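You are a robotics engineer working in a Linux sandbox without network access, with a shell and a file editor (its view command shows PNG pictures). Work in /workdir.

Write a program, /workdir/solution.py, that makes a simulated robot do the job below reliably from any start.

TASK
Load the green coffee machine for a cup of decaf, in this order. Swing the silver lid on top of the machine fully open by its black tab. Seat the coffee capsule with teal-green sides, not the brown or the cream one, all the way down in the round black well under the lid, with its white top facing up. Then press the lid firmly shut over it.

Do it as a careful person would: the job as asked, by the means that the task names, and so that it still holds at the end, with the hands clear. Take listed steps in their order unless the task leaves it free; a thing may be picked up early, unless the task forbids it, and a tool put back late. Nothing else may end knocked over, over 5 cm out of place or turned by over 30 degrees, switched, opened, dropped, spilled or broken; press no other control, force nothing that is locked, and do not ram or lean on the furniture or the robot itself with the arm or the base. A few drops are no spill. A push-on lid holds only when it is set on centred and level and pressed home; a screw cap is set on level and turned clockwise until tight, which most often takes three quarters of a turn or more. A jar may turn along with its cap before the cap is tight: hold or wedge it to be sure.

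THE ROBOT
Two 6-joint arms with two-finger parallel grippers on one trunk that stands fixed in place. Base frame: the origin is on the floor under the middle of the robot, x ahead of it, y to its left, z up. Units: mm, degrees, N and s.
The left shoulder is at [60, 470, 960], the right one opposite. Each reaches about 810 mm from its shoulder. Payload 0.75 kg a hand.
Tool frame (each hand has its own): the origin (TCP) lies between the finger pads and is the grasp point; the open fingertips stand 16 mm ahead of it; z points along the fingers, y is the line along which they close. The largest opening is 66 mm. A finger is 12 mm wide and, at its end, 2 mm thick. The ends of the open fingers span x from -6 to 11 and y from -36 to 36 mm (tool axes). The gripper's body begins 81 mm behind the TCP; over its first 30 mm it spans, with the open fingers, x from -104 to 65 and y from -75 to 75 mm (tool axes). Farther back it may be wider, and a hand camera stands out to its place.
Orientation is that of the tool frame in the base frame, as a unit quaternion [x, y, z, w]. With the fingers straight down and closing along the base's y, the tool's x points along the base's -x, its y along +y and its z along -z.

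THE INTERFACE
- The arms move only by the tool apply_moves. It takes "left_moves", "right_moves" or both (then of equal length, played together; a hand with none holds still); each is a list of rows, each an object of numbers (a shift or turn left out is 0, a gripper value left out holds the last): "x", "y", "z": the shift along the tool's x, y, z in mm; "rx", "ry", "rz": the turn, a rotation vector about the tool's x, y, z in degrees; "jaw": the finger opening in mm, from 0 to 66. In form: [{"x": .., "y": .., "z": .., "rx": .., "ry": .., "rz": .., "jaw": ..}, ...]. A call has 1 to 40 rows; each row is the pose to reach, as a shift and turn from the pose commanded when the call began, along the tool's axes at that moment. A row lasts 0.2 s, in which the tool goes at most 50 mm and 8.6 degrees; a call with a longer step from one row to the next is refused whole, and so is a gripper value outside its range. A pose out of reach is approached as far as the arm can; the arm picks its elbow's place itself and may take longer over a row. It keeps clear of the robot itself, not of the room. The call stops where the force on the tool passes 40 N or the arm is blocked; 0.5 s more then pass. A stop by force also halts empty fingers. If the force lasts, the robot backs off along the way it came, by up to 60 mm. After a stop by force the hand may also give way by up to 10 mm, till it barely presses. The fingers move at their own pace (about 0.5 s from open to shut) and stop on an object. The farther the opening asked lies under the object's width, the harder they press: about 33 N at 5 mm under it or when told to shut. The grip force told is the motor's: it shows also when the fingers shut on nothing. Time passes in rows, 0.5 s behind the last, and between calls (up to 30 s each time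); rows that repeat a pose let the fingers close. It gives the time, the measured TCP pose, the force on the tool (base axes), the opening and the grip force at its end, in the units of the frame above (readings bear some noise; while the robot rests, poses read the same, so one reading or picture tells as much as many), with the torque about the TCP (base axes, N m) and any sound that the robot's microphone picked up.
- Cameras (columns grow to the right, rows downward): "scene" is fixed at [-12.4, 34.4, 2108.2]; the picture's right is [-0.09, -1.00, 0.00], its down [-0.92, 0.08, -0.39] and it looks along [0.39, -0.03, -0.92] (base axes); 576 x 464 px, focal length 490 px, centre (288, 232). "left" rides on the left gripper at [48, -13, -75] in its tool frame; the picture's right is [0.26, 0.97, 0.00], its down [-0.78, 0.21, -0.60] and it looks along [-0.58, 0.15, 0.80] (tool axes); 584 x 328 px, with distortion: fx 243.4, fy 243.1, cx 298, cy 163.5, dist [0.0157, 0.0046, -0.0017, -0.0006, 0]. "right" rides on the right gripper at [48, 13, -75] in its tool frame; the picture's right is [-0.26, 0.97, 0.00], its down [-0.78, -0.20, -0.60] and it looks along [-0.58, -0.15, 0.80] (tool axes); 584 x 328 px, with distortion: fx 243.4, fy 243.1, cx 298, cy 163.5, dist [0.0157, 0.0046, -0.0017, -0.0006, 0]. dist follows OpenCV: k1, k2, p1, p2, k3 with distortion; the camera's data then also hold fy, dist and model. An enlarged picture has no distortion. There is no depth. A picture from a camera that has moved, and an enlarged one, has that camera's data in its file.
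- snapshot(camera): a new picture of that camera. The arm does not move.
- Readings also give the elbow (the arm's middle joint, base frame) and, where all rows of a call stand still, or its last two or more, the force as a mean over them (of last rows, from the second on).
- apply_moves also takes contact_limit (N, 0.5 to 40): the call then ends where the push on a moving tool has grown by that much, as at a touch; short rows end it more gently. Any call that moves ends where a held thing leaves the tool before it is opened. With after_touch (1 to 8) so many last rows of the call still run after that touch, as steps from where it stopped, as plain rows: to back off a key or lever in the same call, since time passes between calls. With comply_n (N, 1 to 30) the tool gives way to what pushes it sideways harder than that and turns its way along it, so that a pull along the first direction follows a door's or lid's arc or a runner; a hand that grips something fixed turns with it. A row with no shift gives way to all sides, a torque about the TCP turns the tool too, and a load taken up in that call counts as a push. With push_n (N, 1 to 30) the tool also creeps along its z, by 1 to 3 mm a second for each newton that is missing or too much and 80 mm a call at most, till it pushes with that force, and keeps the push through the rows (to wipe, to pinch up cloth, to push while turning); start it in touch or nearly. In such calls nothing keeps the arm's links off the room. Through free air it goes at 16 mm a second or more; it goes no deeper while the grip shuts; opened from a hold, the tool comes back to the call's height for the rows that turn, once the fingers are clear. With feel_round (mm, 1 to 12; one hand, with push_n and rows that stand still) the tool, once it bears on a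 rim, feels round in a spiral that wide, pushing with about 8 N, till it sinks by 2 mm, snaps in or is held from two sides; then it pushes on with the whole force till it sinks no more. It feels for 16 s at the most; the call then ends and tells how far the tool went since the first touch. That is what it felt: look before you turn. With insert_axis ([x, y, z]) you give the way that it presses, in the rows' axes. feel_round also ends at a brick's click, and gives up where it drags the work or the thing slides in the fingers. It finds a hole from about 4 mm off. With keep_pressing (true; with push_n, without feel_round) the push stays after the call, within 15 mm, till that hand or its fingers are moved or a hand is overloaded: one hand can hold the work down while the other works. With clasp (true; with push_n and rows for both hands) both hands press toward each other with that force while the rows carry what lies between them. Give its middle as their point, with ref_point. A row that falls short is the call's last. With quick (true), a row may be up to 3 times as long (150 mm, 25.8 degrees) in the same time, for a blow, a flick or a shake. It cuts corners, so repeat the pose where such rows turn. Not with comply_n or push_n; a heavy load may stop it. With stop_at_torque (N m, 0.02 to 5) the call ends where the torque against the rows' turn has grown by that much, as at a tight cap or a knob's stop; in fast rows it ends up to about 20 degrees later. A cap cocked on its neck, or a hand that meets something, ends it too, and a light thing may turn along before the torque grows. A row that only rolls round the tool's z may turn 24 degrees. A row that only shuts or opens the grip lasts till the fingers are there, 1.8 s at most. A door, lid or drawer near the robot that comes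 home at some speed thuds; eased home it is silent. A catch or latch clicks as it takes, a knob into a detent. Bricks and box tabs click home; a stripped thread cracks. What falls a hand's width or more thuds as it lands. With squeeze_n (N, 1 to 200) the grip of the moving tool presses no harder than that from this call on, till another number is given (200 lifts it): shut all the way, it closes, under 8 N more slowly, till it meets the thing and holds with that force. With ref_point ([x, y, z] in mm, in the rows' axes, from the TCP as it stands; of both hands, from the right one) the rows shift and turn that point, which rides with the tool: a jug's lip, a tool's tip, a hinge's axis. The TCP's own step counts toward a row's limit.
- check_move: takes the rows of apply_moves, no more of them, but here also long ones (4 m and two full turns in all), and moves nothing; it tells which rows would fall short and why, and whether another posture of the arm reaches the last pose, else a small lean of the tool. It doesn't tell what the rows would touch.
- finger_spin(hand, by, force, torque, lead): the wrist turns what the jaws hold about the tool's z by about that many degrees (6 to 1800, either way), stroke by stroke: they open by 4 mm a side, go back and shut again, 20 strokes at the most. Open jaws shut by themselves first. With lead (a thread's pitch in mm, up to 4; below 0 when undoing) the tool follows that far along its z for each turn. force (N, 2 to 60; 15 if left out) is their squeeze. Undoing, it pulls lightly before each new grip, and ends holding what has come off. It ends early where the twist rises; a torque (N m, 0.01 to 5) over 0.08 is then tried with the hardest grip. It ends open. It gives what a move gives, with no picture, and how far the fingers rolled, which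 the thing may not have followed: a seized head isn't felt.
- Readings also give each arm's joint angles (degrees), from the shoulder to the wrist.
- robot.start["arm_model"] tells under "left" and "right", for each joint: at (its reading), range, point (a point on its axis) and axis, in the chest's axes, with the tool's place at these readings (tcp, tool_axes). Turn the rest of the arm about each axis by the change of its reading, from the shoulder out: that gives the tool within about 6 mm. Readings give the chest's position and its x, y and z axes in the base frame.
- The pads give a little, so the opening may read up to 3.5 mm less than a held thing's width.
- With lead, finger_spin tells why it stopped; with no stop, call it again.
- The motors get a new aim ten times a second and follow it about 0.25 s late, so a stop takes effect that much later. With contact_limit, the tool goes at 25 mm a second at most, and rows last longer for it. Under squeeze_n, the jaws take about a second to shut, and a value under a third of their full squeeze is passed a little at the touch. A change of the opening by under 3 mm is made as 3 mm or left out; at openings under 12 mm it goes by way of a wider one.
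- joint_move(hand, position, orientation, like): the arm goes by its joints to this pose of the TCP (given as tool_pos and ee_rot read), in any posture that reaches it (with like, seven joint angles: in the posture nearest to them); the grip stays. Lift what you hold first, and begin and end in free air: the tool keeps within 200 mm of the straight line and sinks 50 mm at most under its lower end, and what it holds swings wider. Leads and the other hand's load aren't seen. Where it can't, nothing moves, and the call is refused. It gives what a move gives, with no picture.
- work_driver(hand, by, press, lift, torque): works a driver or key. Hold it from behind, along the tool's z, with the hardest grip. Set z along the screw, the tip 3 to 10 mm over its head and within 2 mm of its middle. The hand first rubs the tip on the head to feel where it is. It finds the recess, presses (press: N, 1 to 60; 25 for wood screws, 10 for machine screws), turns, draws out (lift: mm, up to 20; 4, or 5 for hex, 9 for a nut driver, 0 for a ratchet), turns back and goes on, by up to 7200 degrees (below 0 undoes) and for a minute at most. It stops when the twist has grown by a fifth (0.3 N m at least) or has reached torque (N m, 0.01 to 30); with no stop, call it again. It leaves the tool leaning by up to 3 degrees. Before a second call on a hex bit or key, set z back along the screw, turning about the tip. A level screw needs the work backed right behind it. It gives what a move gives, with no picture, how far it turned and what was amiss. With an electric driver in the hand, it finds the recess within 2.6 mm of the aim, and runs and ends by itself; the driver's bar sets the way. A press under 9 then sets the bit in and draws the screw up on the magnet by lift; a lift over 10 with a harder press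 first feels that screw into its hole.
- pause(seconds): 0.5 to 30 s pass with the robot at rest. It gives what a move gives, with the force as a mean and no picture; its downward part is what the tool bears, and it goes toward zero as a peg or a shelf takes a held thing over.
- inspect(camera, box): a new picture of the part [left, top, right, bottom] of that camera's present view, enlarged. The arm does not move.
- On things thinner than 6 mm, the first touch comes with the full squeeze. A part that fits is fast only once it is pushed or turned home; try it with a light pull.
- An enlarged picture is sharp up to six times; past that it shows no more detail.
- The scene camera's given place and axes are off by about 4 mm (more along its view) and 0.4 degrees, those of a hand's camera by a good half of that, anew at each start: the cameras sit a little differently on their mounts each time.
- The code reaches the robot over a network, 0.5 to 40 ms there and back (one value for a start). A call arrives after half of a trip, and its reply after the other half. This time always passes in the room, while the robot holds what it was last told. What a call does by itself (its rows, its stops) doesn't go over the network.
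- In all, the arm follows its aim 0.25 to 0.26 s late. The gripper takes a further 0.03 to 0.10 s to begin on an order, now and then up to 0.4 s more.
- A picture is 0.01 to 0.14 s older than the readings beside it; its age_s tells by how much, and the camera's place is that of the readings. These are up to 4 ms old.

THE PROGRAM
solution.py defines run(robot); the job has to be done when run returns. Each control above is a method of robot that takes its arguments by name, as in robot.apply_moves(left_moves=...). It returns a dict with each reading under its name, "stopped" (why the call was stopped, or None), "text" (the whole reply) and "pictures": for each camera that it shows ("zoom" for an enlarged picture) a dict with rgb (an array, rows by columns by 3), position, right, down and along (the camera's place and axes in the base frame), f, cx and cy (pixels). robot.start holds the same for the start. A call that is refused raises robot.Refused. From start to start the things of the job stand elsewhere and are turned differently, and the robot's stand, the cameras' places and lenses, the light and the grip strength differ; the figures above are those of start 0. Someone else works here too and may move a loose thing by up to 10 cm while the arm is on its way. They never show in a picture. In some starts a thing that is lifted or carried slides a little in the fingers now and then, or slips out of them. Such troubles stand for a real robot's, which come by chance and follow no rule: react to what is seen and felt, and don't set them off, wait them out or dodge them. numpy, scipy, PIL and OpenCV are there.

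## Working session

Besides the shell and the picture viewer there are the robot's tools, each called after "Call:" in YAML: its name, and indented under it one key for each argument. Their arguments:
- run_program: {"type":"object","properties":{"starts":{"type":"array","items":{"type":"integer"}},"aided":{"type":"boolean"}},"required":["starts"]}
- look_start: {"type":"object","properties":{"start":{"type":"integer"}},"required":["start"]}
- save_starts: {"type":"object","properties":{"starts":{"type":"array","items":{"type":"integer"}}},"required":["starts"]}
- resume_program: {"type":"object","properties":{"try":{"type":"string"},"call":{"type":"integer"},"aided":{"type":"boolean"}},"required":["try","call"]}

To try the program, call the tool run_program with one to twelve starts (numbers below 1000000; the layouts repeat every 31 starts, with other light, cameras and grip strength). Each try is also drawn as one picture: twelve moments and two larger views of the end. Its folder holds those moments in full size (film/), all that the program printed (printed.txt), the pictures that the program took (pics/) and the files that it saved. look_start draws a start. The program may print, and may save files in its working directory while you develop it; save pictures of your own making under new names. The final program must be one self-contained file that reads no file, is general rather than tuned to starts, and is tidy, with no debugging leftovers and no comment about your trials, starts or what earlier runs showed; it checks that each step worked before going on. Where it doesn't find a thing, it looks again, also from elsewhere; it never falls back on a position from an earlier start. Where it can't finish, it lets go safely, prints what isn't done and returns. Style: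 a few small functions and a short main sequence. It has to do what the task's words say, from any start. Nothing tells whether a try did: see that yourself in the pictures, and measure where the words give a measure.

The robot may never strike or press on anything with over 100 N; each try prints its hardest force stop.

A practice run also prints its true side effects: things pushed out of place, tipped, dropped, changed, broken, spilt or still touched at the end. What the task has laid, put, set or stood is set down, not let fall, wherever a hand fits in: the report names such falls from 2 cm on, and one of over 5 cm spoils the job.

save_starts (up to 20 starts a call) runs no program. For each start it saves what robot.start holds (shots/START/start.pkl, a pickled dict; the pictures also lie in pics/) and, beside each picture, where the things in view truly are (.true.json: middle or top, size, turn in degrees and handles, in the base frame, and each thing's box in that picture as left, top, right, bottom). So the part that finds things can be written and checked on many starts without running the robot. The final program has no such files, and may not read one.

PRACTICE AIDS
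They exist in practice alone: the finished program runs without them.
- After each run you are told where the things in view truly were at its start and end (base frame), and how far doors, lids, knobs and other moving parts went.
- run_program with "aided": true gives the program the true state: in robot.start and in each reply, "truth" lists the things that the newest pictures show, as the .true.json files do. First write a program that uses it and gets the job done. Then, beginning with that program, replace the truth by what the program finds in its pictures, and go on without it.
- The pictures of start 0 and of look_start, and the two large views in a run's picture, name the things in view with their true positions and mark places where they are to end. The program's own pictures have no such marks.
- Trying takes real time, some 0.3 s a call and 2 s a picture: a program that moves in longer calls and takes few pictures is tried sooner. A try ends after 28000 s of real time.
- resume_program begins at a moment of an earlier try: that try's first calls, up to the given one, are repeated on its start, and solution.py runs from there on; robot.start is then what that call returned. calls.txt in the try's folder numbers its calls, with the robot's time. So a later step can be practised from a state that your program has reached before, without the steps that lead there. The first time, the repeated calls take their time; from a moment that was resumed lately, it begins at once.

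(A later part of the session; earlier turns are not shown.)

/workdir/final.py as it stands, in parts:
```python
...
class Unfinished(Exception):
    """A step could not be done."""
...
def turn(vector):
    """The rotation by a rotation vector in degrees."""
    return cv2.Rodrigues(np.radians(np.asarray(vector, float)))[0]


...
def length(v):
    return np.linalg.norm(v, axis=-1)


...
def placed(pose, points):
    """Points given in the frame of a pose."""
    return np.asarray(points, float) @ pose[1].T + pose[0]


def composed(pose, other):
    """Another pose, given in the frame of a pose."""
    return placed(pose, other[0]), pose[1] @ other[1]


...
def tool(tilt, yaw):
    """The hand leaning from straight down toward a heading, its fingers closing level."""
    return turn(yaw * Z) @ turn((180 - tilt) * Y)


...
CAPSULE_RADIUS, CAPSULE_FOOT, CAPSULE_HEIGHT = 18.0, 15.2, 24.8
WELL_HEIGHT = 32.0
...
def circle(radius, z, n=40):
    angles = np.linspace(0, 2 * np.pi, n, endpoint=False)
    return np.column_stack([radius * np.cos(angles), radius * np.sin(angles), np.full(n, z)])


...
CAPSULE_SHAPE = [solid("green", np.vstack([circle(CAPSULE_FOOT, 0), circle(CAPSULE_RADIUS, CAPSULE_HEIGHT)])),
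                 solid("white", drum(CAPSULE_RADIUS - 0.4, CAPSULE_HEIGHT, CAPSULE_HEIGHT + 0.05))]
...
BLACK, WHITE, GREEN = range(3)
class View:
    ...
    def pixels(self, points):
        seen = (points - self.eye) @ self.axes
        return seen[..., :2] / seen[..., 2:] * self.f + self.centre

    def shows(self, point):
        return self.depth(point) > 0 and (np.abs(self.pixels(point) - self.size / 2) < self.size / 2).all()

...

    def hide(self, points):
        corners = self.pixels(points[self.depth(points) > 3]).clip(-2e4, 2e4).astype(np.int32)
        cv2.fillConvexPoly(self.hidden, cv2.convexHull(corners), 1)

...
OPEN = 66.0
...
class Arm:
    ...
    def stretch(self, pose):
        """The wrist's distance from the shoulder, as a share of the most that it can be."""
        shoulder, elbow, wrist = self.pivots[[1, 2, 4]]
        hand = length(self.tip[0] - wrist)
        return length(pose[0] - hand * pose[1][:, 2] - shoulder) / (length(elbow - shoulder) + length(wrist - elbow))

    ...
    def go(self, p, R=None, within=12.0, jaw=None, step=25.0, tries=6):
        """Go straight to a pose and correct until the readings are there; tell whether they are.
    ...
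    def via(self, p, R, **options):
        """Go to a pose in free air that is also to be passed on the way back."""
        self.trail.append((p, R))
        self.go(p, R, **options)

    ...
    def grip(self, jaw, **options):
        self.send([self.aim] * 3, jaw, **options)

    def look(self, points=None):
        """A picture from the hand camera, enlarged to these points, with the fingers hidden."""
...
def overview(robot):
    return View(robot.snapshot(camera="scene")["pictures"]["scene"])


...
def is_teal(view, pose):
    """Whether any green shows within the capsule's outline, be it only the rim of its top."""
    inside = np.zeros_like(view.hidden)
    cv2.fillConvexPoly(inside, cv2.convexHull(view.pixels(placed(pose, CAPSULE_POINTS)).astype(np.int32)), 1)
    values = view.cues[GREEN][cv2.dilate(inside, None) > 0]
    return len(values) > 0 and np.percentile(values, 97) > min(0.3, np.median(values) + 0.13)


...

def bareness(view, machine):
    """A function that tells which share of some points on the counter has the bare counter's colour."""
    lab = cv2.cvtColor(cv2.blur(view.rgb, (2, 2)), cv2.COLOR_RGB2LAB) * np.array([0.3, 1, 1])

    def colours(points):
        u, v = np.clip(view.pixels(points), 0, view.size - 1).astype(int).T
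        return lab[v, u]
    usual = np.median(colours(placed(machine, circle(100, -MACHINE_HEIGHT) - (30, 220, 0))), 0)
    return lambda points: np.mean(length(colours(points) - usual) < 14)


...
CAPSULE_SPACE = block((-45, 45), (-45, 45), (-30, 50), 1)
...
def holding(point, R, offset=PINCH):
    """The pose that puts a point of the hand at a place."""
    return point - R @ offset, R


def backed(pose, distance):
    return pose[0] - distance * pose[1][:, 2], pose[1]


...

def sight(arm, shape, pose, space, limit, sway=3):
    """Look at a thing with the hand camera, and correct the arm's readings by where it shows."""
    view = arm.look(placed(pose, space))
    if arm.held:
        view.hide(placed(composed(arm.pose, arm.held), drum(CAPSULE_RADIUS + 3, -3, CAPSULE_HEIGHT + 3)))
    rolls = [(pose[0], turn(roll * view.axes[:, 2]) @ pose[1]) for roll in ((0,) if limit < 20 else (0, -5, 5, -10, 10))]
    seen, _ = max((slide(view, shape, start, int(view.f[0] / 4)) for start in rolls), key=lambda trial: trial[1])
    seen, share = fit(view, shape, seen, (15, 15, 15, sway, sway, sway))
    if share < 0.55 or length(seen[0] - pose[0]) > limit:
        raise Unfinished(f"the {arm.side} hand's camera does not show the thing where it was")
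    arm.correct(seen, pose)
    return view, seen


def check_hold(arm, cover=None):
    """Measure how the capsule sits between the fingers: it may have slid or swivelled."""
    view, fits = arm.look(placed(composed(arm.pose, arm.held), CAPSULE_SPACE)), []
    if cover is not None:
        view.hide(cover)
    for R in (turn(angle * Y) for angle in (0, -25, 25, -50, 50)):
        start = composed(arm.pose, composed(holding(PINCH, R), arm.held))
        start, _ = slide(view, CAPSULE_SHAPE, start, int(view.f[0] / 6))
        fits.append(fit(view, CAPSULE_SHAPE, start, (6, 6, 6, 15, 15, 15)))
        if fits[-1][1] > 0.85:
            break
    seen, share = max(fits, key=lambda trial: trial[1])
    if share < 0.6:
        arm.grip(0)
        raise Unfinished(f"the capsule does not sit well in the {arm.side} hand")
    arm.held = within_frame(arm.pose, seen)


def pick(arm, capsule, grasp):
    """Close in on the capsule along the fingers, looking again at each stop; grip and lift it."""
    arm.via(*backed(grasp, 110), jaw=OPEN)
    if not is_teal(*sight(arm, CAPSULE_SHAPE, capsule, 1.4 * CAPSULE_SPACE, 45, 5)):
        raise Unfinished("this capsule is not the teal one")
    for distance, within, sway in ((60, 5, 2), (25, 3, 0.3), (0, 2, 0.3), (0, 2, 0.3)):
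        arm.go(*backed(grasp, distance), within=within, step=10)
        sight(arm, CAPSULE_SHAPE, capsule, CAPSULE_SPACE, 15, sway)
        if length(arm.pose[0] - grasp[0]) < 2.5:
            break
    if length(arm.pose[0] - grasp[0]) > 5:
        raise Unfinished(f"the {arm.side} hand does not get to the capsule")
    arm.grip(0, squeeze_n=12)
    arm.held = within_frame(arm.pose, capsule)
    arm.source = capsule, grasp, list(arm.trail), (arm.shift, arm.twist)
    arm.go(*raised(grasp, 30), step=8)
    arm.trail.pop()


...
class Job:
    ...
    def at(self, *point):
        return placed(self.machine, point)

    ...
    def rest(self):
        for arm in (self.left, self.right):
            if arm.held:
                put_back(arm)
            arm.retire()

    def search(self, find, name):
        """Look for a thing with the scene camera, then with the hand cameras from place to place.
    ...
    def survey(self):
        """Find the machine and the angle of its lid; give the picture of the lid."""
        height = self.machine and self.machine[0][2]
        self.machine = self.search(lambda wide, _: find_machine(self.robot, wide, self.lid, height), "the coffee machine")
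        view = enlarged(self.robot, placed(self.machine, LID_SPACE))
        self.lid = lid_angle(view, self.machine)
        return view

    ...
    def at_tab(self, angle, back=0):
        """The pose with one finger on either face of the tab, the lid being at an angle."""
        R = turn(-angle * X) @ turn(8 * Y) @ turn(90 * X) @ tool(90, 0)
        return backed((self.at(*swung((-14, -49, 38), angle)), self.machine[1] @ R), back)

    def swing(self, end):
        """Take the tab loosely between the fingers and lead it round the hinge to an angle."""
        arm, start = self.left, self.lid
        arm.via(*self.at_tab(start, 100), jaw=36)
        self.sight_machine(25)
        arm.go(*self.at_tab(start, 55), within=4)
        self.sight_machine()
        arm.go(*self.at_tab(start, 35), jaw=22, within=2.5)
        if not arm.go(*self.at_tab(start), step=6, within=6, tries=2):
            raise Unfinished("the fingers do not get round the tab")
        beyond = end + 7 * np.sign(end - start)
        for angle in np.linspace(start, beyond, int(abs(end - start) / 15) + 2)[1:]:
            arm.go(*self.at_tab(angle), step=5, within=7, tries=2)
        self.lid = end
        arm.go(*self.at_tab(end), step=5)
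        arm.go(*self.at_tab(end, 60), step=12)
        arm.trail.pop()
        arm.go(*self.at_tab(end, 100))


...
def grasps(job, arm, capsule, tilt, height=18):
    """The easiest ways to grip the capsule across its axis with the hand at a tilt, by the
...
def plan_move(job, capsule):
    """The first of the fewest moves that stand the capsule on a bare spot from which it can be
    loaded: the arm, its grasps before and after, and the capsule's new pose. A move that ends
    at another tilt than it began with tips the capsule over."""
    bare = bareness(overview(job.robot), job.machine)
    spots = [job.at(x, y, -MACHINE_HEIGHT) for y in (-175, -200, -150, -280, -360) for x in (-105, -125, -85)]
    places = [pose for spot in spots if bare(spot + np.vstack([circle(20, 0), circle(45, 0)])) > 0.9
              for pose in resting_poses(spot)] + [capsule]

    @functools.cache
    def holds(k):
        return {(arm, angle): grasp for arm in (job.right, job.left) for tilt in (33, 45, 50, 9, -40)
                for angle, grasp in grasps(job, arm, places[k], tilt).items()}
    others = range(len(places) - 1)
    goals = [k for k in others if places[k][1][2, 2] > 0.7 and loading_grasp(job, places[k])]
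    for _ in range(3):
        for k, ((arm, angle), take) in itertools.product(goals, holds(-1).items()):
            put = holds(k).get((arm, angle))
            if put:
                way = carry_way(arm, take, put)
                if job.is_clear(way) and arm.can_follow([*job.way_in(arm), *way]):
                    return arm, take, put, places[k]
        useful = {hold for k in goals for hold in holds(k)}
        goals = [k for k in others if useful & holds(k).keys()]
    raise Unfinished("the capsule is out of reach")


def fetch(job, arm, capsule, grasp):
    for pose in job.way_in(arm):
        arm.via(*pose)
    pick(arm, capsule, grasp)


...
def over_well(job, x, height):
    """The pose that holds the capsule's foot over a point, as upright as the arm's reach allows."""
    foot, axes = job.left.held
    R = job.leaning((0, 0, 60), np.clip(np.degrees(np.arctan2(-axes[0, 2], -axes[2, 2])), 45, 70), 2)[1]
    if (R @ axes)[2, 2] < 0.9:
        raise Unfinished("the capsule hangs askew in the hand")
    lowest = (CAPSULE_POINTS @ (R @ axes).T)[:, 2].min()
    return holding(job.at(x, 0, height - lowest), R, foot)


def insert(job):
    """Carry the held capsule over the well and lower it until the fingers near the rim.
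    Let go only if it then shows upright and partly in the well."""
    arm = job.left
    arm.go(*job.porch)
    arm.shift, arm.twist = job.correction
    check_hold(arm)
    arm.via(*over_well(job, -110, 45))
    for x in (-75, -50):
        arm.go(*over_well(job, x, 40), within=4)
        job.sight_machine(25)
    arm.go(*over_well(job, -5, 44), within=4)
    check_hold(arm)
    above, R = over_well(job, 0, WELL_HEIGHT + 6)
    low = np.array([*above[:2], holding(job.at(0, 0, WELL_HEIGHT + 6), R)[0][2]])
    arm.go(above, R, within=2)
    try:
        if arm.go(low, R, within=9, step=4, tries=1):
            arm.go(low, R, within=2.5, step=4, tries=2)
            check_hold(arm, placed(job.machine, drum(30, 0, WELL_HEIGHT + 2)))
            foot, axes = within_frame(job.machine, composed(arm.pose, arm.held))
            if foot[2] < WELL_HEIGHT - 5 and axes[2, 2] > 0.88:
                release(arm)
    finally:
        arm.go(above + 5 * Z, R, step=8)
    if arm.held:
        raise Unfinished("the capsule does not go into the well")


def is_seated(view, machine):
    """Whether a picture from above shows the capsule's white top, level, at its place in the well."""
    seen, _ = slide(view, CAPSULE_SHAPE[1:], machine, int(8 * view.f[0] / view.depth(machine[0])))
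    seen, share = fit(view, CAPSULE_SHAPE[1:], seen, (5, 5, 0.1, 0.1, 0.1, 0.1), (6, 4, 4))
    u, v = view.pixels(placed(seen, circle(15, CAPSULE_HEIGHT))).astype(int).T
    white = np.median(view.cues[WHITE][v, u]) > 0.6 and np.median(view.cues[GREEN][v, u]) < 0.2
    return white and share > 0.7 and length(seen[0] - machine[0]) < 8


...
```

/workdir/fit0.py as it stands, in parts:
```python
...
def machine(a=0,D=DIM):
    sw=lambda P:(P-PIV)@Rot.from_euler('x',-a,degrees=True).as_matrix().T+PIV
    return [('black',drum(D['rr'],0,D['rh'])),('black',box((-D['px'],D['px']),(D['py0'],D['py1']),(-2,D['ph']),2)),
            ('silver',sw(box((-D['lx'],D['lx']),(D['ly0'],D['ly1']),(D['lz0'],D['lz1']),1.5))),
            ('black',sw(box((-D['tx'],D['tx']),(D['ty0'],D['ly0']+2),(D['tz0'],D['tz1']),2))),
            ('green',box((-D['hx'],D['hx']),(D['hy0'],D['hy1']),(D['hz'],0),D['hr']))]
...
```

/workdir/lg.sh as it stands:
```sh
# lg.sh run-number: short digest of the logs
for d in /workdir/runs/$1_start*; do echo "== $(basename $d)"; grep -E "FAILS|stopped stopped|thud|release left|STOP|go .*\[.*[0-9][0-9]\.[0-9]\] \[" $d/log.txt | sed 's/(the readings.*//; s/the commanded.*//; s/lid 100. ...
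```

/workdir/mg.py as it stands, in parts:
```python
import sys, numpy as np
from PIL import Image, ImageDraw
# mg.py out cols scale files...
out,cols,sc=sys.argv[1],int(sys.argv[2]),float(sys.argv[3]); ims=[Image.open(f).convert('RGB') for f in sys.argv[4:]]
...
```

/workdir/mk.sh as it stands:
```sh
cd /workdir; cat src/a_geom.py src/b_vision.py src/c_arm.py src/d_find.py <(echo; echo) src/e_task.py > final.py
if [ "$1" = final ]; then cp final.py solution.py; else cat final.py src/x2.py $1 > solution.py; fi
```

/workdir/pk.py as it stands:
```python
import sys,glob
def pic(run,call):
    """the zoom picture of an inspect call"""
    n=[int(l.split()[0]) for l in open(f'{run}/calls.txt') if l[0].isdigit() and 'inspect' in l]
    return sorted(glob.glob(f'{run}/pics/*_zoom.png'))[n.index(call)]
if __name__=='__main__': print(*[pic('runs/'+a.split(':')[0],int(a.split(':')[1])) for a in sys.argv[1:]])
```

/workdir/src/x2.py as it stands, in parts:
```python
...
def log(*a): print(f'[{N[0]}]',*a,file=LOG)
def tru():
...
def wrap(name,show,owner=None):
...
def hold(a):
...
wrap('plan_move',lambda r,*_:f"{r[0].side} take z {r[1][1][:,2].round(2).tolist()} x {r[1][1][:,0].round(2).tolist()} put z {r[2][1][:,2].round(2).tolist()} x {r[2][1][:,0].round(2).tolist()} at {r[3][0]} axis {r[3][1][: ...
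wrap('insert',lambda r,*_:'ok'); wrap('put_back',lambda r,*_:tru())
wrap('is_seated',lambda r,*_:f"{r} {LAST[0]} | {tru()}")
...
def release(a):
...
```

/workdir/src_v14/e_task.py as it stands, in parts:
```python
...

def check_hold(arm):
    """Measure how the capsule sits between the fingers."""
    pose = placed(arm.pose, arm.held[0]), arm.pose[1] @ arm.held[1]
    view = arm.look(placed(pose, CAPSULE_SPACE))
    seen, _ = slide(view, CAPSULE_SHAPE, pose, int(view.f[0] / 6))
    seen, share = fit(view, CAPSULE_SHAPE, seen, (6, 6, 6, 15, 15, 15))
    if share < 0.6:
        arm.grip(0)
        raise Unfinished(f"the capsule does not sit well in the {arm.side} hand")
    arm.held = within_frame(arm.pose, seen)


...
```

```bash
cd /workdir && cat > ed.py <<'E'
def sub(f,a,b):
    s=open(f).read(); assert s.count(a)==1,(f,a,s.count(a)); open(f,'w').write(s.replace(a,b))
def swap(f,start,end,new):
    s=open(f).read(); i=s.index(start); j=s.index(end,i); open(f,'w').write(s[:i]+new+s[j:])
A,B,C,D,T=[f'/workdir/src/{n}.py' for n in('a_geom','b_vision','c_arm','d_find','e_task')]
E
python3 - <<'E'
from ed import *
sub(B,'''    def hide(self''','''    def sample(self, cue, points):
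        return map_coordinates(self.cues[cue], self.pixels(points).T[::-1] - 0.5, order=1, mode="nearest")

    def hide(self''')
sub(T,'def check_hold(arm, cover=None):','def check_hold(arm):')
sub(T,'''    if cover is not None:
        view.hide(cover)
''','')
sub(T,'''def pick(arm''','''def foot_shows(arm):
    """Whether the hand camera sees the held capsule's side down to its foot."""
    pose = composed(arm.pose, arm.held)
    view, foot = arm.look(placed(pose, CAPSULE_SPACE)), placed(pose, circle(CAPSULE_FOOT, 3))
    return view.sample(GREEN, foot)[length(foot - view.eye).argmin()] > 0.4


def pick(arm''')
swap(T,'    low = np.array([*above','def is_seated','''    low = np.array([*above[:2], holding(job.at(0, 0, WELL_HEIGHT + 4), R)[0][2]])
    arm.go(above, R, within=2)
    if arm.go(low, R, within=11, step=4, tries=1) and not foot_shows(arm):
        arm.go(low, R, within=2.5, step=4, tries=1)
        release(arm)
    arm.go(above + 5 * Z, R, step=8)
    if arm.held:
        raise Unfinished("the capsule does not go into the well")


''')
sub(T,'''    Let go only if it then shows upright and partly in the well."""''','''    Let go only if it went down freely and the well's wall hides its foot."""''')
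sub(T,'''    u, v = view.pixels(placed(seen, circle(15, CAPSULE_HEIGHT))).astype(int).T
    white = np.median(view.cues[WHITE][v, u]) > 0.6 and np.median(view.cues[GREEN][v, u]) < 0.2
''','''    top = placed(seen, circle(15, CAPSULE_HEIGHT))
    white = np.median(view.sample(WHITE, top)) > 0.6 and np.median(view.sample(GREEN, top)) < 0.2
''')
sub(T,'''        beyond = end + 7 * np.sign(end - start)
        for angle in np.linspace(start, beyond, int(abs(end - start) / 15) + 2)[1:]:
            arm.go(*self.at_tab(angle), step=5, within=7, tries=2)
''','''        beyond, pace = end + 7 * np.sign(end - start), 5
        for angle in np.linspace(start, beyond, int(abs(end - start) / 15) + 2)[1:]:
            pace = 5 if arm.go(*self.at_tab(angle), step=pace, within=7, tries=2) else 2 * pace
            if pace > 20:
                raise Unfinished("the lid does not follow the fingers")
''')
sub(T,'''        """Take the tab loosely between the fingers and lead it round the hinge to an angle."""''','''        """Take the tab loosely between the fingers and lead it round the hinge to an angle,
        pulling more briskly while its catch holds."""''')
sub('src/x2.py',"wrap('insert',","wrap('foot_shows',lambda r,a:f'{r} | {tru()}'); wrap('insert',")
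E
cat > src/x4.py <<'E'
# test fixture: lay the capsule on its side / on its top in a practice run, then let the normal program recover
import zlib
_lc=load_capsule; DONE=[]
def load_capsule(job):
    if not DONE:
        DONE.append(1); k=int(abs(job.robot.start['right_tool_pos'][0])*10+job.robot.start['pictures']['scene']['position'][0]*10)
        job.survey(); cap=job.search(functools.partial(find_capsule, job), "capsule"); arm=job.right
        rng=np.random.default_rng(abs(k)); mode=MODES[int(round(job.machine[0][0]/50)+round(job.machine[0][1]/50))%len(MODES)]
        take=grasps(job,arm,cap,45)[45]; fetch(job,arm,cap,take)
        if mode=='drop':
            spot=job.at(-80,-260,-200+rng.uniform(60,140)); R=tool(rng.uniform(10,50),rng.uniform(-20,80))
            arm.go(spot,R); arm.held=None; arm.grip(OPEN); arm.trail.append((spot,R))
        job.rest(); log('FIXTURE',mode,tru())
    _lc(job)
MODES=['drop']
E
bash mk.sh src/x4.py
```

```text
(no output)
```

Call:
run_program:
  starts: [12,13,14,15]
  aided: true

```text
start 12: the program ran to its end; ended at 202 s after 169 calls; force stops 1, the hardest at 40 N; side effects: none; picture: runs/017_start12/film.png
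truly, at the start (base frame, mm): coffee machine lid middle [440.0, 51.0, 1173.0], turned to -0.0 degrees (shut 0.0, open 100.0); decaf coffee capsule middle [407.0, -356.0, 948.0], turned -118.0 degrees; coffee machine capsule well top [440.0, 55.0, 1136.0], turned 0.0 degrees; coffee machine plug middle [340.0, 323.0, 1026.0], turned 0.0 degrees; coffee machine cord middle [356.0, 277.0, 951.0]; coffee machine small cup key middle [410.0, 170.0, 1138.0], slid to -0.0 (shut 0.0, open 2.0); coffee machine large cup key middle [470.0, 170.0, 1138.0], slid to -0.0 (shut 0.0, open 2.0); coffee machine middle [497.0, 105.0, 1052.0], turned 0.0 degrees; stirring spoon middle [480.0, -160.0, 940.0], turned -165.0 degrees; coffee machine tank middle [568.0, 170.0, 1034.0], turned 0.0 degrees
truly, at the end (base frame, mm): coffee machine lid middle [439.0, 51.0, 1173.0], turned to -0.0 degrees (shut 0.0, open 100.0); decaf coffee capsule middle [445.0, 56.0, 1148.0], turned 4.0 degrees; coffee machine capsule well top [439.0, 55.0, 1136.0], turned 0.0 degrees; coffee machine plug middle [340.0, 323.0, 1026.0], turned 0.0 degrees; coffee machine small cup key middle [410.0, 170.0, 1138.0], slid to -0.0 (shut 0.0, open 2.0); coffee machine large cup key middle [470.0, 170.0, 1138.0], slid to -0.0 (shut 0.0, open 2.0); coffee machine cord middle [356.0, 277.0, 951.0]; coffee machine middle [497.0, 105.0, 1052.0], turned 0.0 degrees; coffee machine tank middle [568.0, 170.0, 1034.0], turned 0.0 degrees
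truly, parts that move: coffee machine lid turns from 0 (shut) to 100 (open) degrees: -0 at the start, -0 to 100 on the way, -0 at the end; coffee machine small cup key slides from 0 (shut) to 2 (open) mm: -0 at the start, -0 to -0 on the way, -0 at the end; coffee machine large cup key slides from 0 (shut) to 2 (open) mm: -0 at the start, -0 to -0 on the way, -0 at the end; milk frother start key slides from 0 (shut) to 2 (open) mm: -0 at the start, -0 to -0 on the way, -0 at the end
The machine is loaded and shut.

start 13: the program ran to its end; ended at 294 s after 208 calls; force stops 0; side effects: none; picture: runs/017_start13/film.png
truly, at the start (base frame, mm): coffee machine lid middle [490.0, 101.0, 1173.0], turned to -0.0 degrees (shut 0.0, open 100.0); decaf coffee capsule middle [549.0, -294.0, 948.0], turned -112.0 degrees; coffee machine capsule well top [490.0, 105.0, 1136.0], turned 0.0 degrees; coffee machine plug middle [390.0, 373.0, 1026.0], turned 0.0 degrees; coffee machine cord middle [406.0, 327.0, 951.0]; coffee machine small cup key middle [460.0, 220.0, 1138.0], slid to -0.0 (shut 0.0, open 2.0); coffee machine large cup key middle [520.0, 220.0, 1138.0], slid to -0.0 (shut 0.0, open 2.0); coffee machine middle [547.0, 155.0, 1052.0], turned 0.0 degrees; coffee machine tank middle [618.0, 220.0, 1034.0], turned 0.0 degrees
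truly, at the end (base frame, mm): coffee machine lid middle [490.0, 154.0, 1217.0], turned to 100.0 degrees (shut 0.0, open 100.0); decaf coffee capsule middle [365.0, -68.0, 952.0], turned -166.0 degrees; coffee machine capsule well top [490.0, 105.0, 1136.0], turned 0.0 degrees; coffee machine plug middle [390.0, 373.0, 1026.0], turned 0.0 degrees; coffee machine small cup key middle [460.0, 220.0, 1138.0], slid to -0.0 (shut 0.0, open 2.0); coffee machine large cup key middle [520.0, 220.0, 1138.0], slid to -0.0 (shut 0.0, open 2.0); coffee machine cord middle [406.0, 327.0, 951.0]; coffee machine middle [547.0, 155.0, 1052.0], turned 0.0 degrees; coffee machine tank middle [618.0, 220.0, 1034.0], turned 0.0 degrees
truly, parts that move: coffee machine lid turns from 0 (shut) to 100 (open) degrees: -0 at the start, -0 to 100 on the way, 100 at the end; coffee machine small cup key slides from 0 (shut) to 2 (open) mm: -0 at the start, -0 to -0 on the way, -0 at the end; coffee machine large cup key slides from 0 (shut) to 2 (open) mm: -0 at the start, -0 to -0 on the way, -0 at the end; milk frother start key slides from 0 (shut) to 2 (open) mm: -0 at the start, -0 to -0 on the way, -0 at the end
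load_capsule: the right hand's camera does not show the thing where it was
load_capsule: the left hand's camera does not show the thing where it was
load_capsule: the left hand's camera does not show the thing where it was
load_capsule: the left hand's camera does not show the thing where it was
load_capsule: the left hand's camera does not show the thing where it was
load_capsule: the left hand's camera does not show the thing where it was
Not done: seat the capsule, shut the lid

start 14: the program ran to its end; ended at 164 s after 158 calls; force stops 0; side effects: none; picture: runs/017_start14/film.png
truly, at the start (base frame, mm): coffee machine lid middle [440.0, 51.0, 1173.0], turned to -0.0 degrees (shut 0.0, open 100.0); decaf coffee capsule middle [354.0, -392.0, 948.0], turned -104.0 degrees; coffee machine capsule well top [440.0, 55.0, 1136.0], turned 0.0 degrees; coffee machine plug middle [340.0, 323.0, 1026.0], turned 0.0 degrees; coffee machine cord middle [356.0, 277.0, 951.0]; coffee machine small cup key middle [410.0, 170.0, 1138.0], slid to -0.0 (shut 0.0, open 2.0); coffee machine large cup key middle [470.0, 170.0, 1138.0], slid to -0.0 (shut 0.0, open 2.0); coffee machine middle [497.0, 105.0, 1052.0], turned 0.0 degrees; stirring spoon middle [480.0, -160.0, 940.0], turned -165.0 degrees; coffee machine tank middle [568.0, 170.0, 1034.0], turned 0.0 degrees; milk frother plug middle [680.0, 323.0, 1026.0], turned 0.0 degrees; wrapped shortbread middle [570.0, -180.0, 943.0], turned -150.0 degrees
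truly, at the end (base frame, mm): coffee machine lid middle [440.0, 104.0, 1217.0], turned to 100.0 degrees (shut 0.0, open 100.0); decaf coffee capsule middle [275.0, -198.0, 952.0], turned -127.0 degrees; coffee machine capsule well top [440.0, 55.0, 1136.0], turned 0.0 degrees; coffee machine plug middle [340.0, 323.0, 1026.0], turned 0.0 degrees; coffee machine small cup key middle [410.0, 170.0, 1138.0], slid to -0.0 (shut 0.0, open 2.0); coffee machine large cup key middle [470.0, 170.0, 1138.0], slid to -0.0 (shut 0.0, open 2.0); coffee machine cord middle [356.0, 277.0, 951.0]; coffee machine middle [497.0, 105.0, 1052.0], turned 0.0 degrees; coffee machine tank middle [568.0, 170.0, 1034.0], turned 0.0 degrees
truly, parts that move: coffee machine lid turns from 0 (shut) to 100 (open) degrees: -0 at the start, -0 to 100 on the way, 100 at the end; coffee machine small cup key slides from 0 (shut) to 2 (open) mm: -0 at the start, -0 to -0 on the way, -0 at the end; coffee machine large cup key slides from 0 (shut) to 2 (open) mm: -0 at the start, -0 to -0 on the way, -0 at the end
load_capsule: the right hand's camera does not show the thing where it was
load_capsule: the right hand's camera does not show the thing where it was
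load_capsule: the right hand's camera does not show the thing where it was
load_capsule: the right hand's camera does not show the thing where it was
load_capsule: the right hand's camera does not show the thing where it was
load_capsule: the right hand's camera does not show the thing where it was
Not done: seat the capsule, shut the lid

start 15: the program ran to its end; ended at 166 s after 153 calls; force stops 0; side effects: none; picture: runs/017_start15/film.png
truly, at the start (base frame, mm): coffee machine lid middle [440.0, 51.0, 1173.0], turned to -0.0 degrees (shut 0.0, open 100.0); decaf coffee capsule middle [348.0, -409.0, 948.0], turned 147.0 degrees; coffee machine capsule well top [440.0, 55.0, 1136.0], turned 0.0 degrees; coffee machine small cup key middle [410.0, 170.0, 1138.0], slid to -0.0 (shut 0.0, open 2.0); coffee machine large cup key middle [470.0, 170.0, 1138.0], slid to -0.0 (shut 0.0, open 2.0); coffee machine middle [497.0, 105.0, 1052.0], turned 0.0 degrees; stirring spoon middle [480.0, -160.0, 940.0], turned -165.0 degrees; coffee machine tank middle [568.0, 170.0, 1034.0], turned 0.0 degrees
truly, at the end (base frame, mm): coffee machine lid middle [438.0, 104.0, 1217.0], turned to 100.0 degrees (shut 0.0, open 100.0); decaf coffee capsule middle [332.0, -114.0, 952.0], turned -136.0 degrees; coffee machine capsule well top [438.0, 54.0, 1136.0], turned -1.0 degrees; coffee machine small cup key middle [409.0, 170.0, 1138.0], slid to -0.0 (shut 0.0, open 2.0); coffee machine large cup key middle [469.0, 169.0, 1138.0], slid to -0.0 (shut 0.0, open 2.0); coffee machine middle [496.0, 104.0, 1052.0], turned -1.0 degrees; coffee machine tank middle [567.0, 168.0, 1034.0], turned -1.0 degrees
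truly, parts that move: coffee machine lid turns from 0 (shut) to 100 (open) degrees: -0 at the start, -0 to 100 on the way, 100 at the end; coffee machine small cup key slides from 0 (shut) to 2 (open) mm: -0 at the start, -0 to -0 on the way, -0 at the end; coffee machine large cup key slides from 0 (shut) to 2 (open) mm: -0 at the start, -0 to -0 on the way, -0 at the end; milk frother start key slides from 0 (shut) to 2 (open) mm: -0 at the start, -0 to -0 on the way, -0 at the end
load_capsule: the capsule is out of reach
load_capsule: the capsule is out of reach
load_capsule: the capsule is out of reach
load_capsule: the capsule is out of reach
load_capsule: the capsule is out of reach
load_capsule: the capsule is out of reach
Not done: seat the capsule, shut the lid
```

```bash
cd /workdir; for s in 12 13 14 15; do echo == $s; grep -E "FIXTURE|FAILS|find_capsule|plan_move|release|foot_sh|stopped st" runs/017_start$s/log.txt | sed 's/lid [0-9.]* W.*//' | cut -c1-190; done
```

```text
== 12
[18]    ! apply_moves stopped stopped in row 4 (left hand): the force on the tool passed its limit at 40 N (the readings are from after the stop); the commanded pose is now the measured one 
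[41] find_capsule 0.58 [ 408.9 -344.9  936. ] axis [-0.0, 0.01, 1.0] | cap [407, -356, 948] t0 
[55] FIXTURE drop cap [407, -356, 948] t0 
[61] find_capsule 0.43 [ 339.2 -271.4  951. ] axis [0.14, -0.98, 0.12] | cap [340, -296, 952] t85 
[62] plan_move right take z [-0.11, 0.76, -0.64] x [0.09, -0.64, -0.77] put z [-0.35, 0.54, -0.77] x [-0.42, 0.64, 0.64] at [ 333.1 -106.2  935.9] axis [0.0, 0.0, 1.0]
[81] release right gap 32.0 in hand [ 0.8 -0.6 11.9] axis [0.52, 0.0, -0.85] est [ 332.7 -105.4  947.4] | cap [332, -112, 954] t14 
[92] find_capsule 0.37 [333.3 -99.5 935.9] axis [0.0, 0.0, 1.0] | cap [332, -112, 948] t0 
[118] foot_shows False | cap [439, 55, 1164] t6 
[120] release left gap 34.0 in hand [10.7 -2.1 13.2] axis [-0.82, 0.0, -0.57] est [ 437.3   68.5 1162.5] | cap [439, 55, 1164] t6 
== 13
[38] find_capsule 0.44 [ 547.2 -297.4  947.4] axis [0.0, -0.0, 1.0] | cap [549, -294, 948] t0 
[53] FIXTURE drop cap [549, -294, 948] t0 
[59] find_capsule 0.32 [ 335.2 -211.6  972.2] axis [-0.0, 0.0, -1.0] | cap [339, -208, 948] t180 
[60] plan_move right take z [0.56, 0.52, -0.64] x [-0.47, -0.44, -0.77] put z [-0.32, 0.56, -0.77] x [-0.38, 0.66, 0.64] at [365.5 -84.9 962.5] axis [-0.5, 0.86, 0.11]
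[64] sight FAILS the right hand's camera does not show the thing where it was 0.34 cap [387, -254, 948] t180 
[64] pick FAILS the right hand's camera does not show the thing where it was 0.34 cap [387, -254, 948] t180 
[73] find_capsule 0.38 [ 383.5 -257.8  972.2] axis [-0.0, 0.0, -1.0] | cap [387, -254, 948] t180 
[74] plan_move right take z [0.64, 0.42, -0.64] x [-0.54, -0.35, -0.77] put z [-0.32, 0.56, -0.77] x [-0.38, 0.66, 0.64] at [365.5 -84.9 962.5] axis [-0.5, 0.86, 0.11]
[92] release right gap 31.5 in hand [10.4  1.3  9.5] axis [0.76, 0.02, 0.65] est [360.3 -75.  962.6] | cap [362, -69, 957] t92 
[107] find_capsule 0.29 [365.9 -80.8 962.5] axis [-0.51, 0.85, 0.11] | cap [365, -68, 952] t85 
[108] plan_move left take z [0.36, -0.61, -0.71] x [-0.36, 0.61, -0.71] put z [0.61, -0.35, -0.71] x [-0.61, 0.35, -0.71] at [ 410.1 -105.2  962.5] axis [-0.86, 0.5, 0.11]
[116] sight FAILS the left hand's camera does not show the thing where it was 0.39 cap [365, -68, 952] t85 
[116] pick FAILS the left hand's camera does not show the thing where it was 0.39 cap [365, -68, 952] t85 
[128] find_capsule 0.29 [365.9 -80.8 962.6] axis [-0.51, 0.85, 0.11] | cap [365, -68, 952] t85 
[129] plan_move left take z [0.36, -0.61, -0.71] x [-0.36, 0.61, -0.71] put z [0.61, -0.35, -0.71] x [-0.61, 0.35, -0.71] at [ 410.1 -105.2  962.5] axis [-0.86, 0.5, 0.11]
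[137] sight FAILS the left hand's camera does not show the thing where it was 0.58 cap [365, -68, 952] t85 
[137] pick FAILS the left hand's camera does not show the thing where it was 0.58 cap [365, -68, 952] t85 
[151] find_capsule 0.29 [365.9 -80.8 962.6] axis [-0.51, 0.85, 0.11] | cap [365, -68, 952] t85 
[152] plan_move left take z [0.36, -0.61, -0.71] x [-0.36, 0.61, -0.71] put z [0.61, -0.35, -0.71] x [-0.61, 0.35, -0.71] at [ 410.1 -105.2  962.5] axis [-0.86, 0.5, 0.11]
[160] sight FAILS the left hand's camera does not show the thing where it was 0.65 cap [365, -68, 952] t85 
[160] pick FAILS the left hand's camera does not show the thing where it was 0.65 cap [365, -68, 952] t85 
[173] find_capsule 0.27 [365.9 -80.8 962.5] axis [-0.51, 0.85, 0.11] | cap [365, -68, 952] t85 
[174] plan_move left take z [0.36, -0.61, -0.71] x [-0.36, 0.61, -0.71] put z [0.61, -0.35, -0.71] x [-0.61, 0.35, -0.71] at [ 410.1 -105.2  962.5] axis [-0.86, 0.5, 0.11]
[182] sight FAILS the left hand's camera does not show the thing where it was 0.28 cap [365, -68, 952] t85 
[182] pick FAILS the left hand's camera does not show the thing where it was 0.28 cap [365, -68, 952] t85 
[195] find_capsule 0.3 [365.9 -80.8 962.5] axis [-0.51, 0.85, 0.11] | cap [365, -68, 952] t85 
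[196] plan_move left take z [0.36, -0.61, -0.71] x [-0.36, 0.61, -0.71] put z [0.61, -0.35, -0.71] x [-0.61, 0.35, -0.71] at [ 410.1 -105.2  962.5] axis [-0.86, 0.5, 0.11]
[204] sight FAILS the left hand's camera does not show the thing where it was 0.36 cap [365, -68, 952] t85 
[204] pick FAILS the left hand's camera does not show the thing where it was 0.36 cap [365, -68, 952] t85 
== 14
[39] find_capsule 0.42 [ 357.4 -396.6  937.8] axis [-0.0, 0.0, 1.0] | cap [354, -392, 948] t0 
[53] FIXTURE drop cap [354, -392, 948] t0 
[63] find_capsule 1.0 [ 289.  -204.9  953. ] axis [-0.93, 0.35, 0.11] | cap [275, -198, 952] t85 
[64] plan_move right take z [0.72, -0.27, -0.64] x [-0.6, 0.23, -0.77] put z [-0.5, 0.4, -0.77] x [-0.6, 0.48, 0.64] at [ 334.5 -123.2  937.7] axis [0.0, 0.0, 1.0]
[70] sight FAILS the right hand's camera does not show the thing where it was 0.55 cap [275, -198, 952] t85 
[70] pick FAILS the right hand's camera does not show the thing where it was 0.55 cap [275, -198, 952] t85 
[79] find_capsule 1.0 [ 289.  -204.9  953. ] axis [-0.93, 0.35, 0.11] | cap [275, -198, 952] t85 
[80] plan_move right take z [0.72, -0.27, -0.64] x [-0.6, 0.23, -0.77] put z [-0.5, 0.4, -0.77] x [-0.6, 0.48, 0.64] at [ 334.6 -123.2  937.7] axis [0.0, 0.0, 1.0]
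[86] sight FAILS the right hand's camera does not show the thing where it was 0.52 cap [275, -198, 952] t85 
[86] pick FAILS the right hand's camera does not show the thing where it was 0.52 cap [275, -198, 952] t85 
[96] find_capsule 1.0 [ 288.9 -204.9  953. ] axis [-0.93, 0.35, 0.11] | cap [275, -198, 952] t85 
[97] plan_move right take z [0.72, -0.27, -0.64] x [-0.6, 0.23, -0.77] put z [0.5, -0.4, -0.77] x [0.6, -0.48, 0.64] at [ 334.5 -123.2  937.8] axis [0.0, 0.0, 1.0]
[103] sight FAILS the right hand's camera does not show the thing where it was 0.43 cap [275, -198, 952] t85 
[103] pick FAILS the right hand's camera does not show the thing where it was 0.43 cap [275, -198, 952] t85 
[115] find_capsule 1.0 [ 289.  -204.9  953. ] axis [-0.93, 0.35, 0.11] | cap [275, -198, 952] t85 
[116] plan_move right take z [0.72, -0.27, -0.64] x [-0.6, 0.23, -0.77] put z [0.5, -0.4, -0.77] x [0.6, -0.48, 0.64] at [ 334.5 -123.2  937.8] axis [0.0, 0.0, 1.0]
[122] sight FAILS the right hand's camera does not show the thing where it was 0.38 cap [275, -198, 952] t85 
[122] pick FAILS the right hand's camera does not show the thing where it was 0.38 cap [275, -198, 952] t85 
[132] find_capsule 1.0 [ 288.9 -204.9  953. ] axis [-0.93, 0.35, 0.11] | cap [275, -198, 952] t85 
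[133] plan_move right take z [0.72, -0.27, -0.64] x [-0.6, 0.23, -0.77] put z [-0.5, 0.4, -0.77] x [-0.6, 0.48, 0.64] at [ 334.5 -123.2  937.8] axis [0.0, 0.0, 1.0]
[139] sight FAILS the right hand's camera does not show the thing where it was 0.35 cap [275, -198, 952] t85 
[139] pick FAILS the right hand's camera does not show the thing where it was 0.35 cap [275, -198, 952] t85 
[148] find_capsule 1.0 [ 288.9 -204.8  953. ] axis [-0.93, 0.35, 0.11] | cap [275, -198, 952] t85 
[149] plan_move right take z [0.72, -0.27, -0.64] x [-0.6, 0.23, -0.77] put z [0.5, -0.4, -0.77] x [0.6, -0.48, 0.64] at [ 334.5 -123.2  937.8] axis [0.0, 0.0, 1.0]
[155] sight FAILS the right hand's camera does not show the thing where it was 0.55 cap [275, -198, 952] t85 
[155] pick FAILS the right hand's camera does not show the thing where it was 0.55 cap [275, -198, 952] t85 
== 15
[39] find_capsule 0.39 [ 344.5 -416.8  947. ] axis [0.0, 0.0, 1.0] | cap [348, -409, 948] t0 
[57] FIXTURE drop cap [348, -409, 948] t0 
[64] find_capsule 0.44 [ 420.4 -213.4  971.9] axis [0.0, -0.01, -1.0] | cap [424, -209, 948] t180 
[65] plan_move right take z [0.62, 0.44, -0.64] x [-0.52, -0.37, -0.77] put z [-0.56, 0.32, -0.77] x [-0.66, 0.38, 0.64] at [ 336.  -127.2  962.1] axis [-0.86, 0.5, 0.11]
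[83] release right gap 32.0 in hand [ 9.1  0.8 10.7] axis [0.78, -0.01, 0.63] est [ 326.8 -120.9  965.8] | cap [332, -114, 952] t85 
[98] find_capsule 0.35 [ 338.4 -124.1  962.2] axis [-0.87, 0.49, 0.11] | cap [332, -114, 952] t85 
[99] plan_move FAILS the capsule is out of reach 0.35 cap [332, -114, 952] t85 
[108] find_capsule 0.35 [ 338.4 -124.1  962.2] axis [-0.87, 0.49, 0.11] | cap [332, -114, 952] t85 
[109] plan_move FAILS the capsule is out of reach 0.35 cap [332, -114, 952] t85 
[119] find_capsule 0.37 [ 338.4 -124.1  962.2] axis [-0.87, 0.49, 0.11] | cap [332, -114, 952] t85 
[120] plan_move FAILS the capsule is out of reach 0.37 cap [332, -114, 952] t85 
[130] find_capsule 0.35 [ 338.4 -124.1  962.2] axis [-0.87, 0.49, 0.11] | cap [332, -114, 952] t85 
[131] plan_move FAILS the capsule is out of reach 0.35 cap [332, -114, 952] t85 
[141] find_capsule 0.36 [ 338.4 -124.1  962.2] axis [-0.87, 0.49, 0.11] | cap [332, -114, 952] t85 
[142] plan_move FAILS the capsule is out of reach 0.36 cap [332, -114, 952] t85 
[152] find_capsule 0.37 [ 338.4 -124.1  962.2] axis [-0.87, 0.49, 0.11] | cap [332, -114, 952] t85 
[153] plan_move FAILS the capsule is out of reach 0.37 cap [332, -114, 952] t85 
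```

```bash
cd /workdir && grep -E "sight" runs/017_start14/log.txt | sed -n 9,13p | cut -c1-130;  grep -E "sight" runs/017_start13/log.txt | sed -n 15,19p | cut -c1-130; python3 mg.py v/a.png 3 0.85 $(python3 pk.py 017_start14:66 017_start14:68 017_start14:70 017_start13:112 017_start13:114 017_start13:116)
```

```text
[68] sight right 0.96 shift [0.1 0.2 3.2] twist [-7.7  7.8 -0.8] | cap [275, -198, 952] t85 lid 100.0 W [440, 55, 1136]
[70] sight FAILS the right hand's camera does not show the thing where it was 0.55 cap [275, -198, 952] t85 lid 100.0 W [440, 55, 
[82] sight right 0.87 shift [0.6 6.1 5.5] twist [-7.7  7.3 -0.6] | cap [275, -198, 952] t85 lid 100.0 W [440, 55, 1136]
[84] sight right 0.98 shift [ 0.7 -0.2  3.6] twist [-7.4  8.2 -1.1] | cap [275, -198, 952] t85 lid 100.0 W [440, 55, 1136]
[86] sight FAILS the right hand's camera does not show the thing where it was 0.52 cap [275, -198, 952] t85 lid 100.0 W [440, 55, 
[114] sight left 0.99 shift [-14.   -5.2   9.9] twist [ 7.7 -6.9 -2.8] | cap [365, -68, 952] t85 lid 100.0 W [490, 105, 1136]
[116] sight FAILS the left hand's camera does not show the thing where it was 0.39 cap [365, -68, 952] t85 lid 100.0 W [490, 105, 
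[133] sight left 1.0 shift [-13.9  -4.7  12.6] twist [ 6.8 -6.9 -2.6] | cap [365, -68, 952] t85 lid 100.0 W [490, 105, 1136]
[135] sight left 1.0 shift [-13.3  -4.8  10.5] twist [ 7.5 -6.5 -2.9] | cap [365, -68, 952] t85 lid 100.0 W [490, 105, 1136]
[137] sight FAILS the left hand's camera does not show the thing where it was 0.58 cap [365, -68, 952] t85 lid 100.0 W [490, 105, 
```

View /workdir/v/a.png

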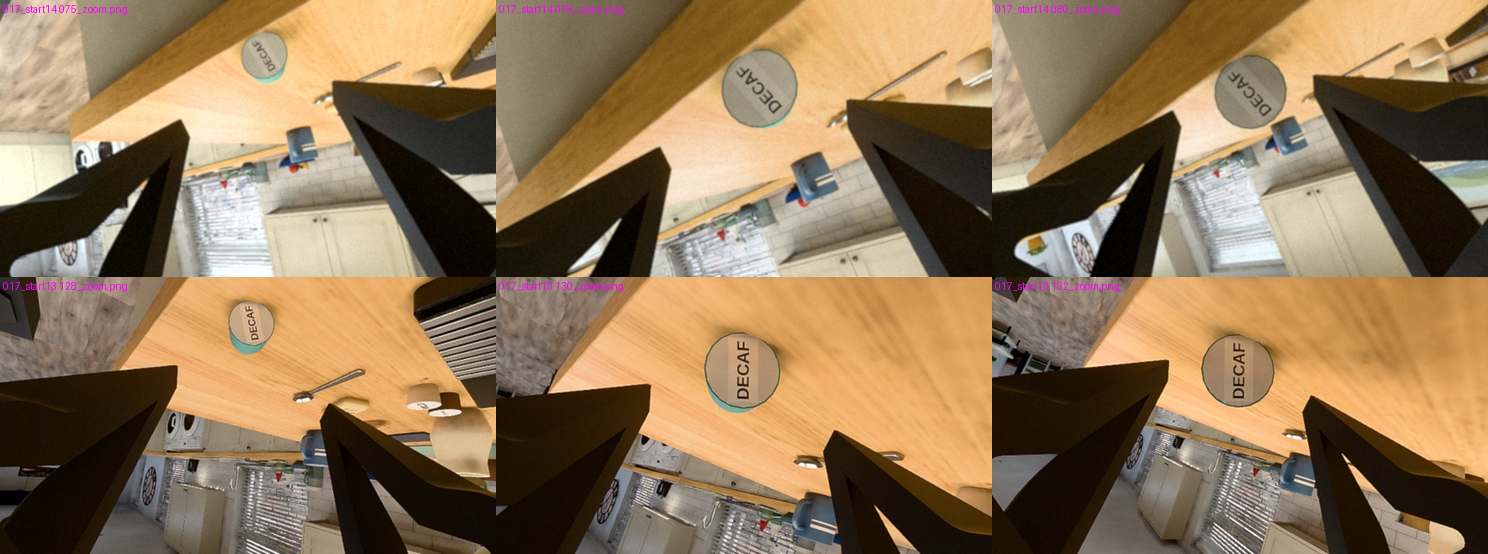

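```bash
cd /workdir && python3 - <<'E'
from ed import *
sub(T,'''    if share < 0.55 or length''','''    if len(shape) <= len(CAPSULE_SHAPE):
        seen = seen[0], turn(np.degrees(np.cross(pose[1][:, 2], seen[1][:, 2]))) @ pose[1]
    if share < 0.55 or length''')
sub(T,'''def sight(arm, shape, pose, space, limit, sway=3):
    """Look at a thing with the hand camera, and correct the arm's readings by where it shows."""''','''def sight(arm, shape, pose, space, limit, sway=3, is_round=False):
    """Look at a thing with the hand camera, and correct the arm's readings by where it shows.
    A round thing tells nothing of a turn about its axis."""''')
sub(T,'if len(shape) <= len(CAPSULE_SHAPE):','if is_round:')
sub(T,'''    arm.via(*backed(grasp, 110), jaw=OPEN)
    if not is_teal(*sight(arm, CAPSULE_SHAPE, capsule, 1.4 * CAPSULE_SPACE, 45, 5)):''','''    shape = CAPSULE_SHAPE if is_upright(capsule) else CAPSULE_SHAPE[:1]
    arm.via(*backed(grasp, 110), jaw=OPEN)
    if not is_teal(*sight(arm, shape, capsule, 1.4 * CAPSULE_SPACE, 45, 5, is_round=True)):''')
sub(T,'sight(arm, CAPSULE_SHAPE, capsule, CAPSULE_SPACE, 15, sway)','sight(arm, shape, capsule, CAPSULE_SPACE, 15, sway, is_round=True)')
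sub(T,'''def sight(arm''','''def is_upright(pose):
    return pose[1][2, 2] > 0.9


def sight(arm''')
sub(T,'places[k][1][2, 2] > 0.7 and','is_upright(places[k]) and')
sub(T,'''    if (R @ axes)[2, 2] < 0.9:''','''    if not is_upright((foot, R @ axes)):''')
sub(T,'bareness(overview(job.robot), job.machine)','bareness(overview(job.robot), job.machine, capsule)')
sub(T,'''        goals = [k for k in others if useful & holds(k).keys()]
''','''        strain = {k: min((hold[0].stretch(holds(k)[hold]) for hold in useful & holds(k).keys()), default=1) for k in others}
        goals = sorted((k for k in others if strain[k] < 1), key=strain.get)
''')
sub(D,'''def bareness(view, machine):
    """A function that tells which share of some points on the counter has the bare counter's colour."""''','''def bareness(view, machine, capsule):
    """A function that tells which share of some points on the counter is bare but for the capsule."""''')
sub(D,'np.mean(length(colours(points) - usual) < 14)','np.mean((length(colours(points) - usual) < 14) | (length(points - capsule[0]) < 55))')
E
bash mk.sh src/x4.py; cat > lg2.sh <<'E'
for d in /workdir/runs/$1_start*; do echo "== $(basename $d)"; grep -E "FIXTURE|FAILS|plan_move|release|stopped st" $d/log.txt | grep -v "pick FAILS" | sed 's/lid [0-9.]* W.*//; s/(the readings.*//; s/gap .* axis/ax/; s/ x \[[^]]*\]//g; s/hand.s camera does.*was//' | cut -c1-150; done
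E
```

```text
(no output)
```

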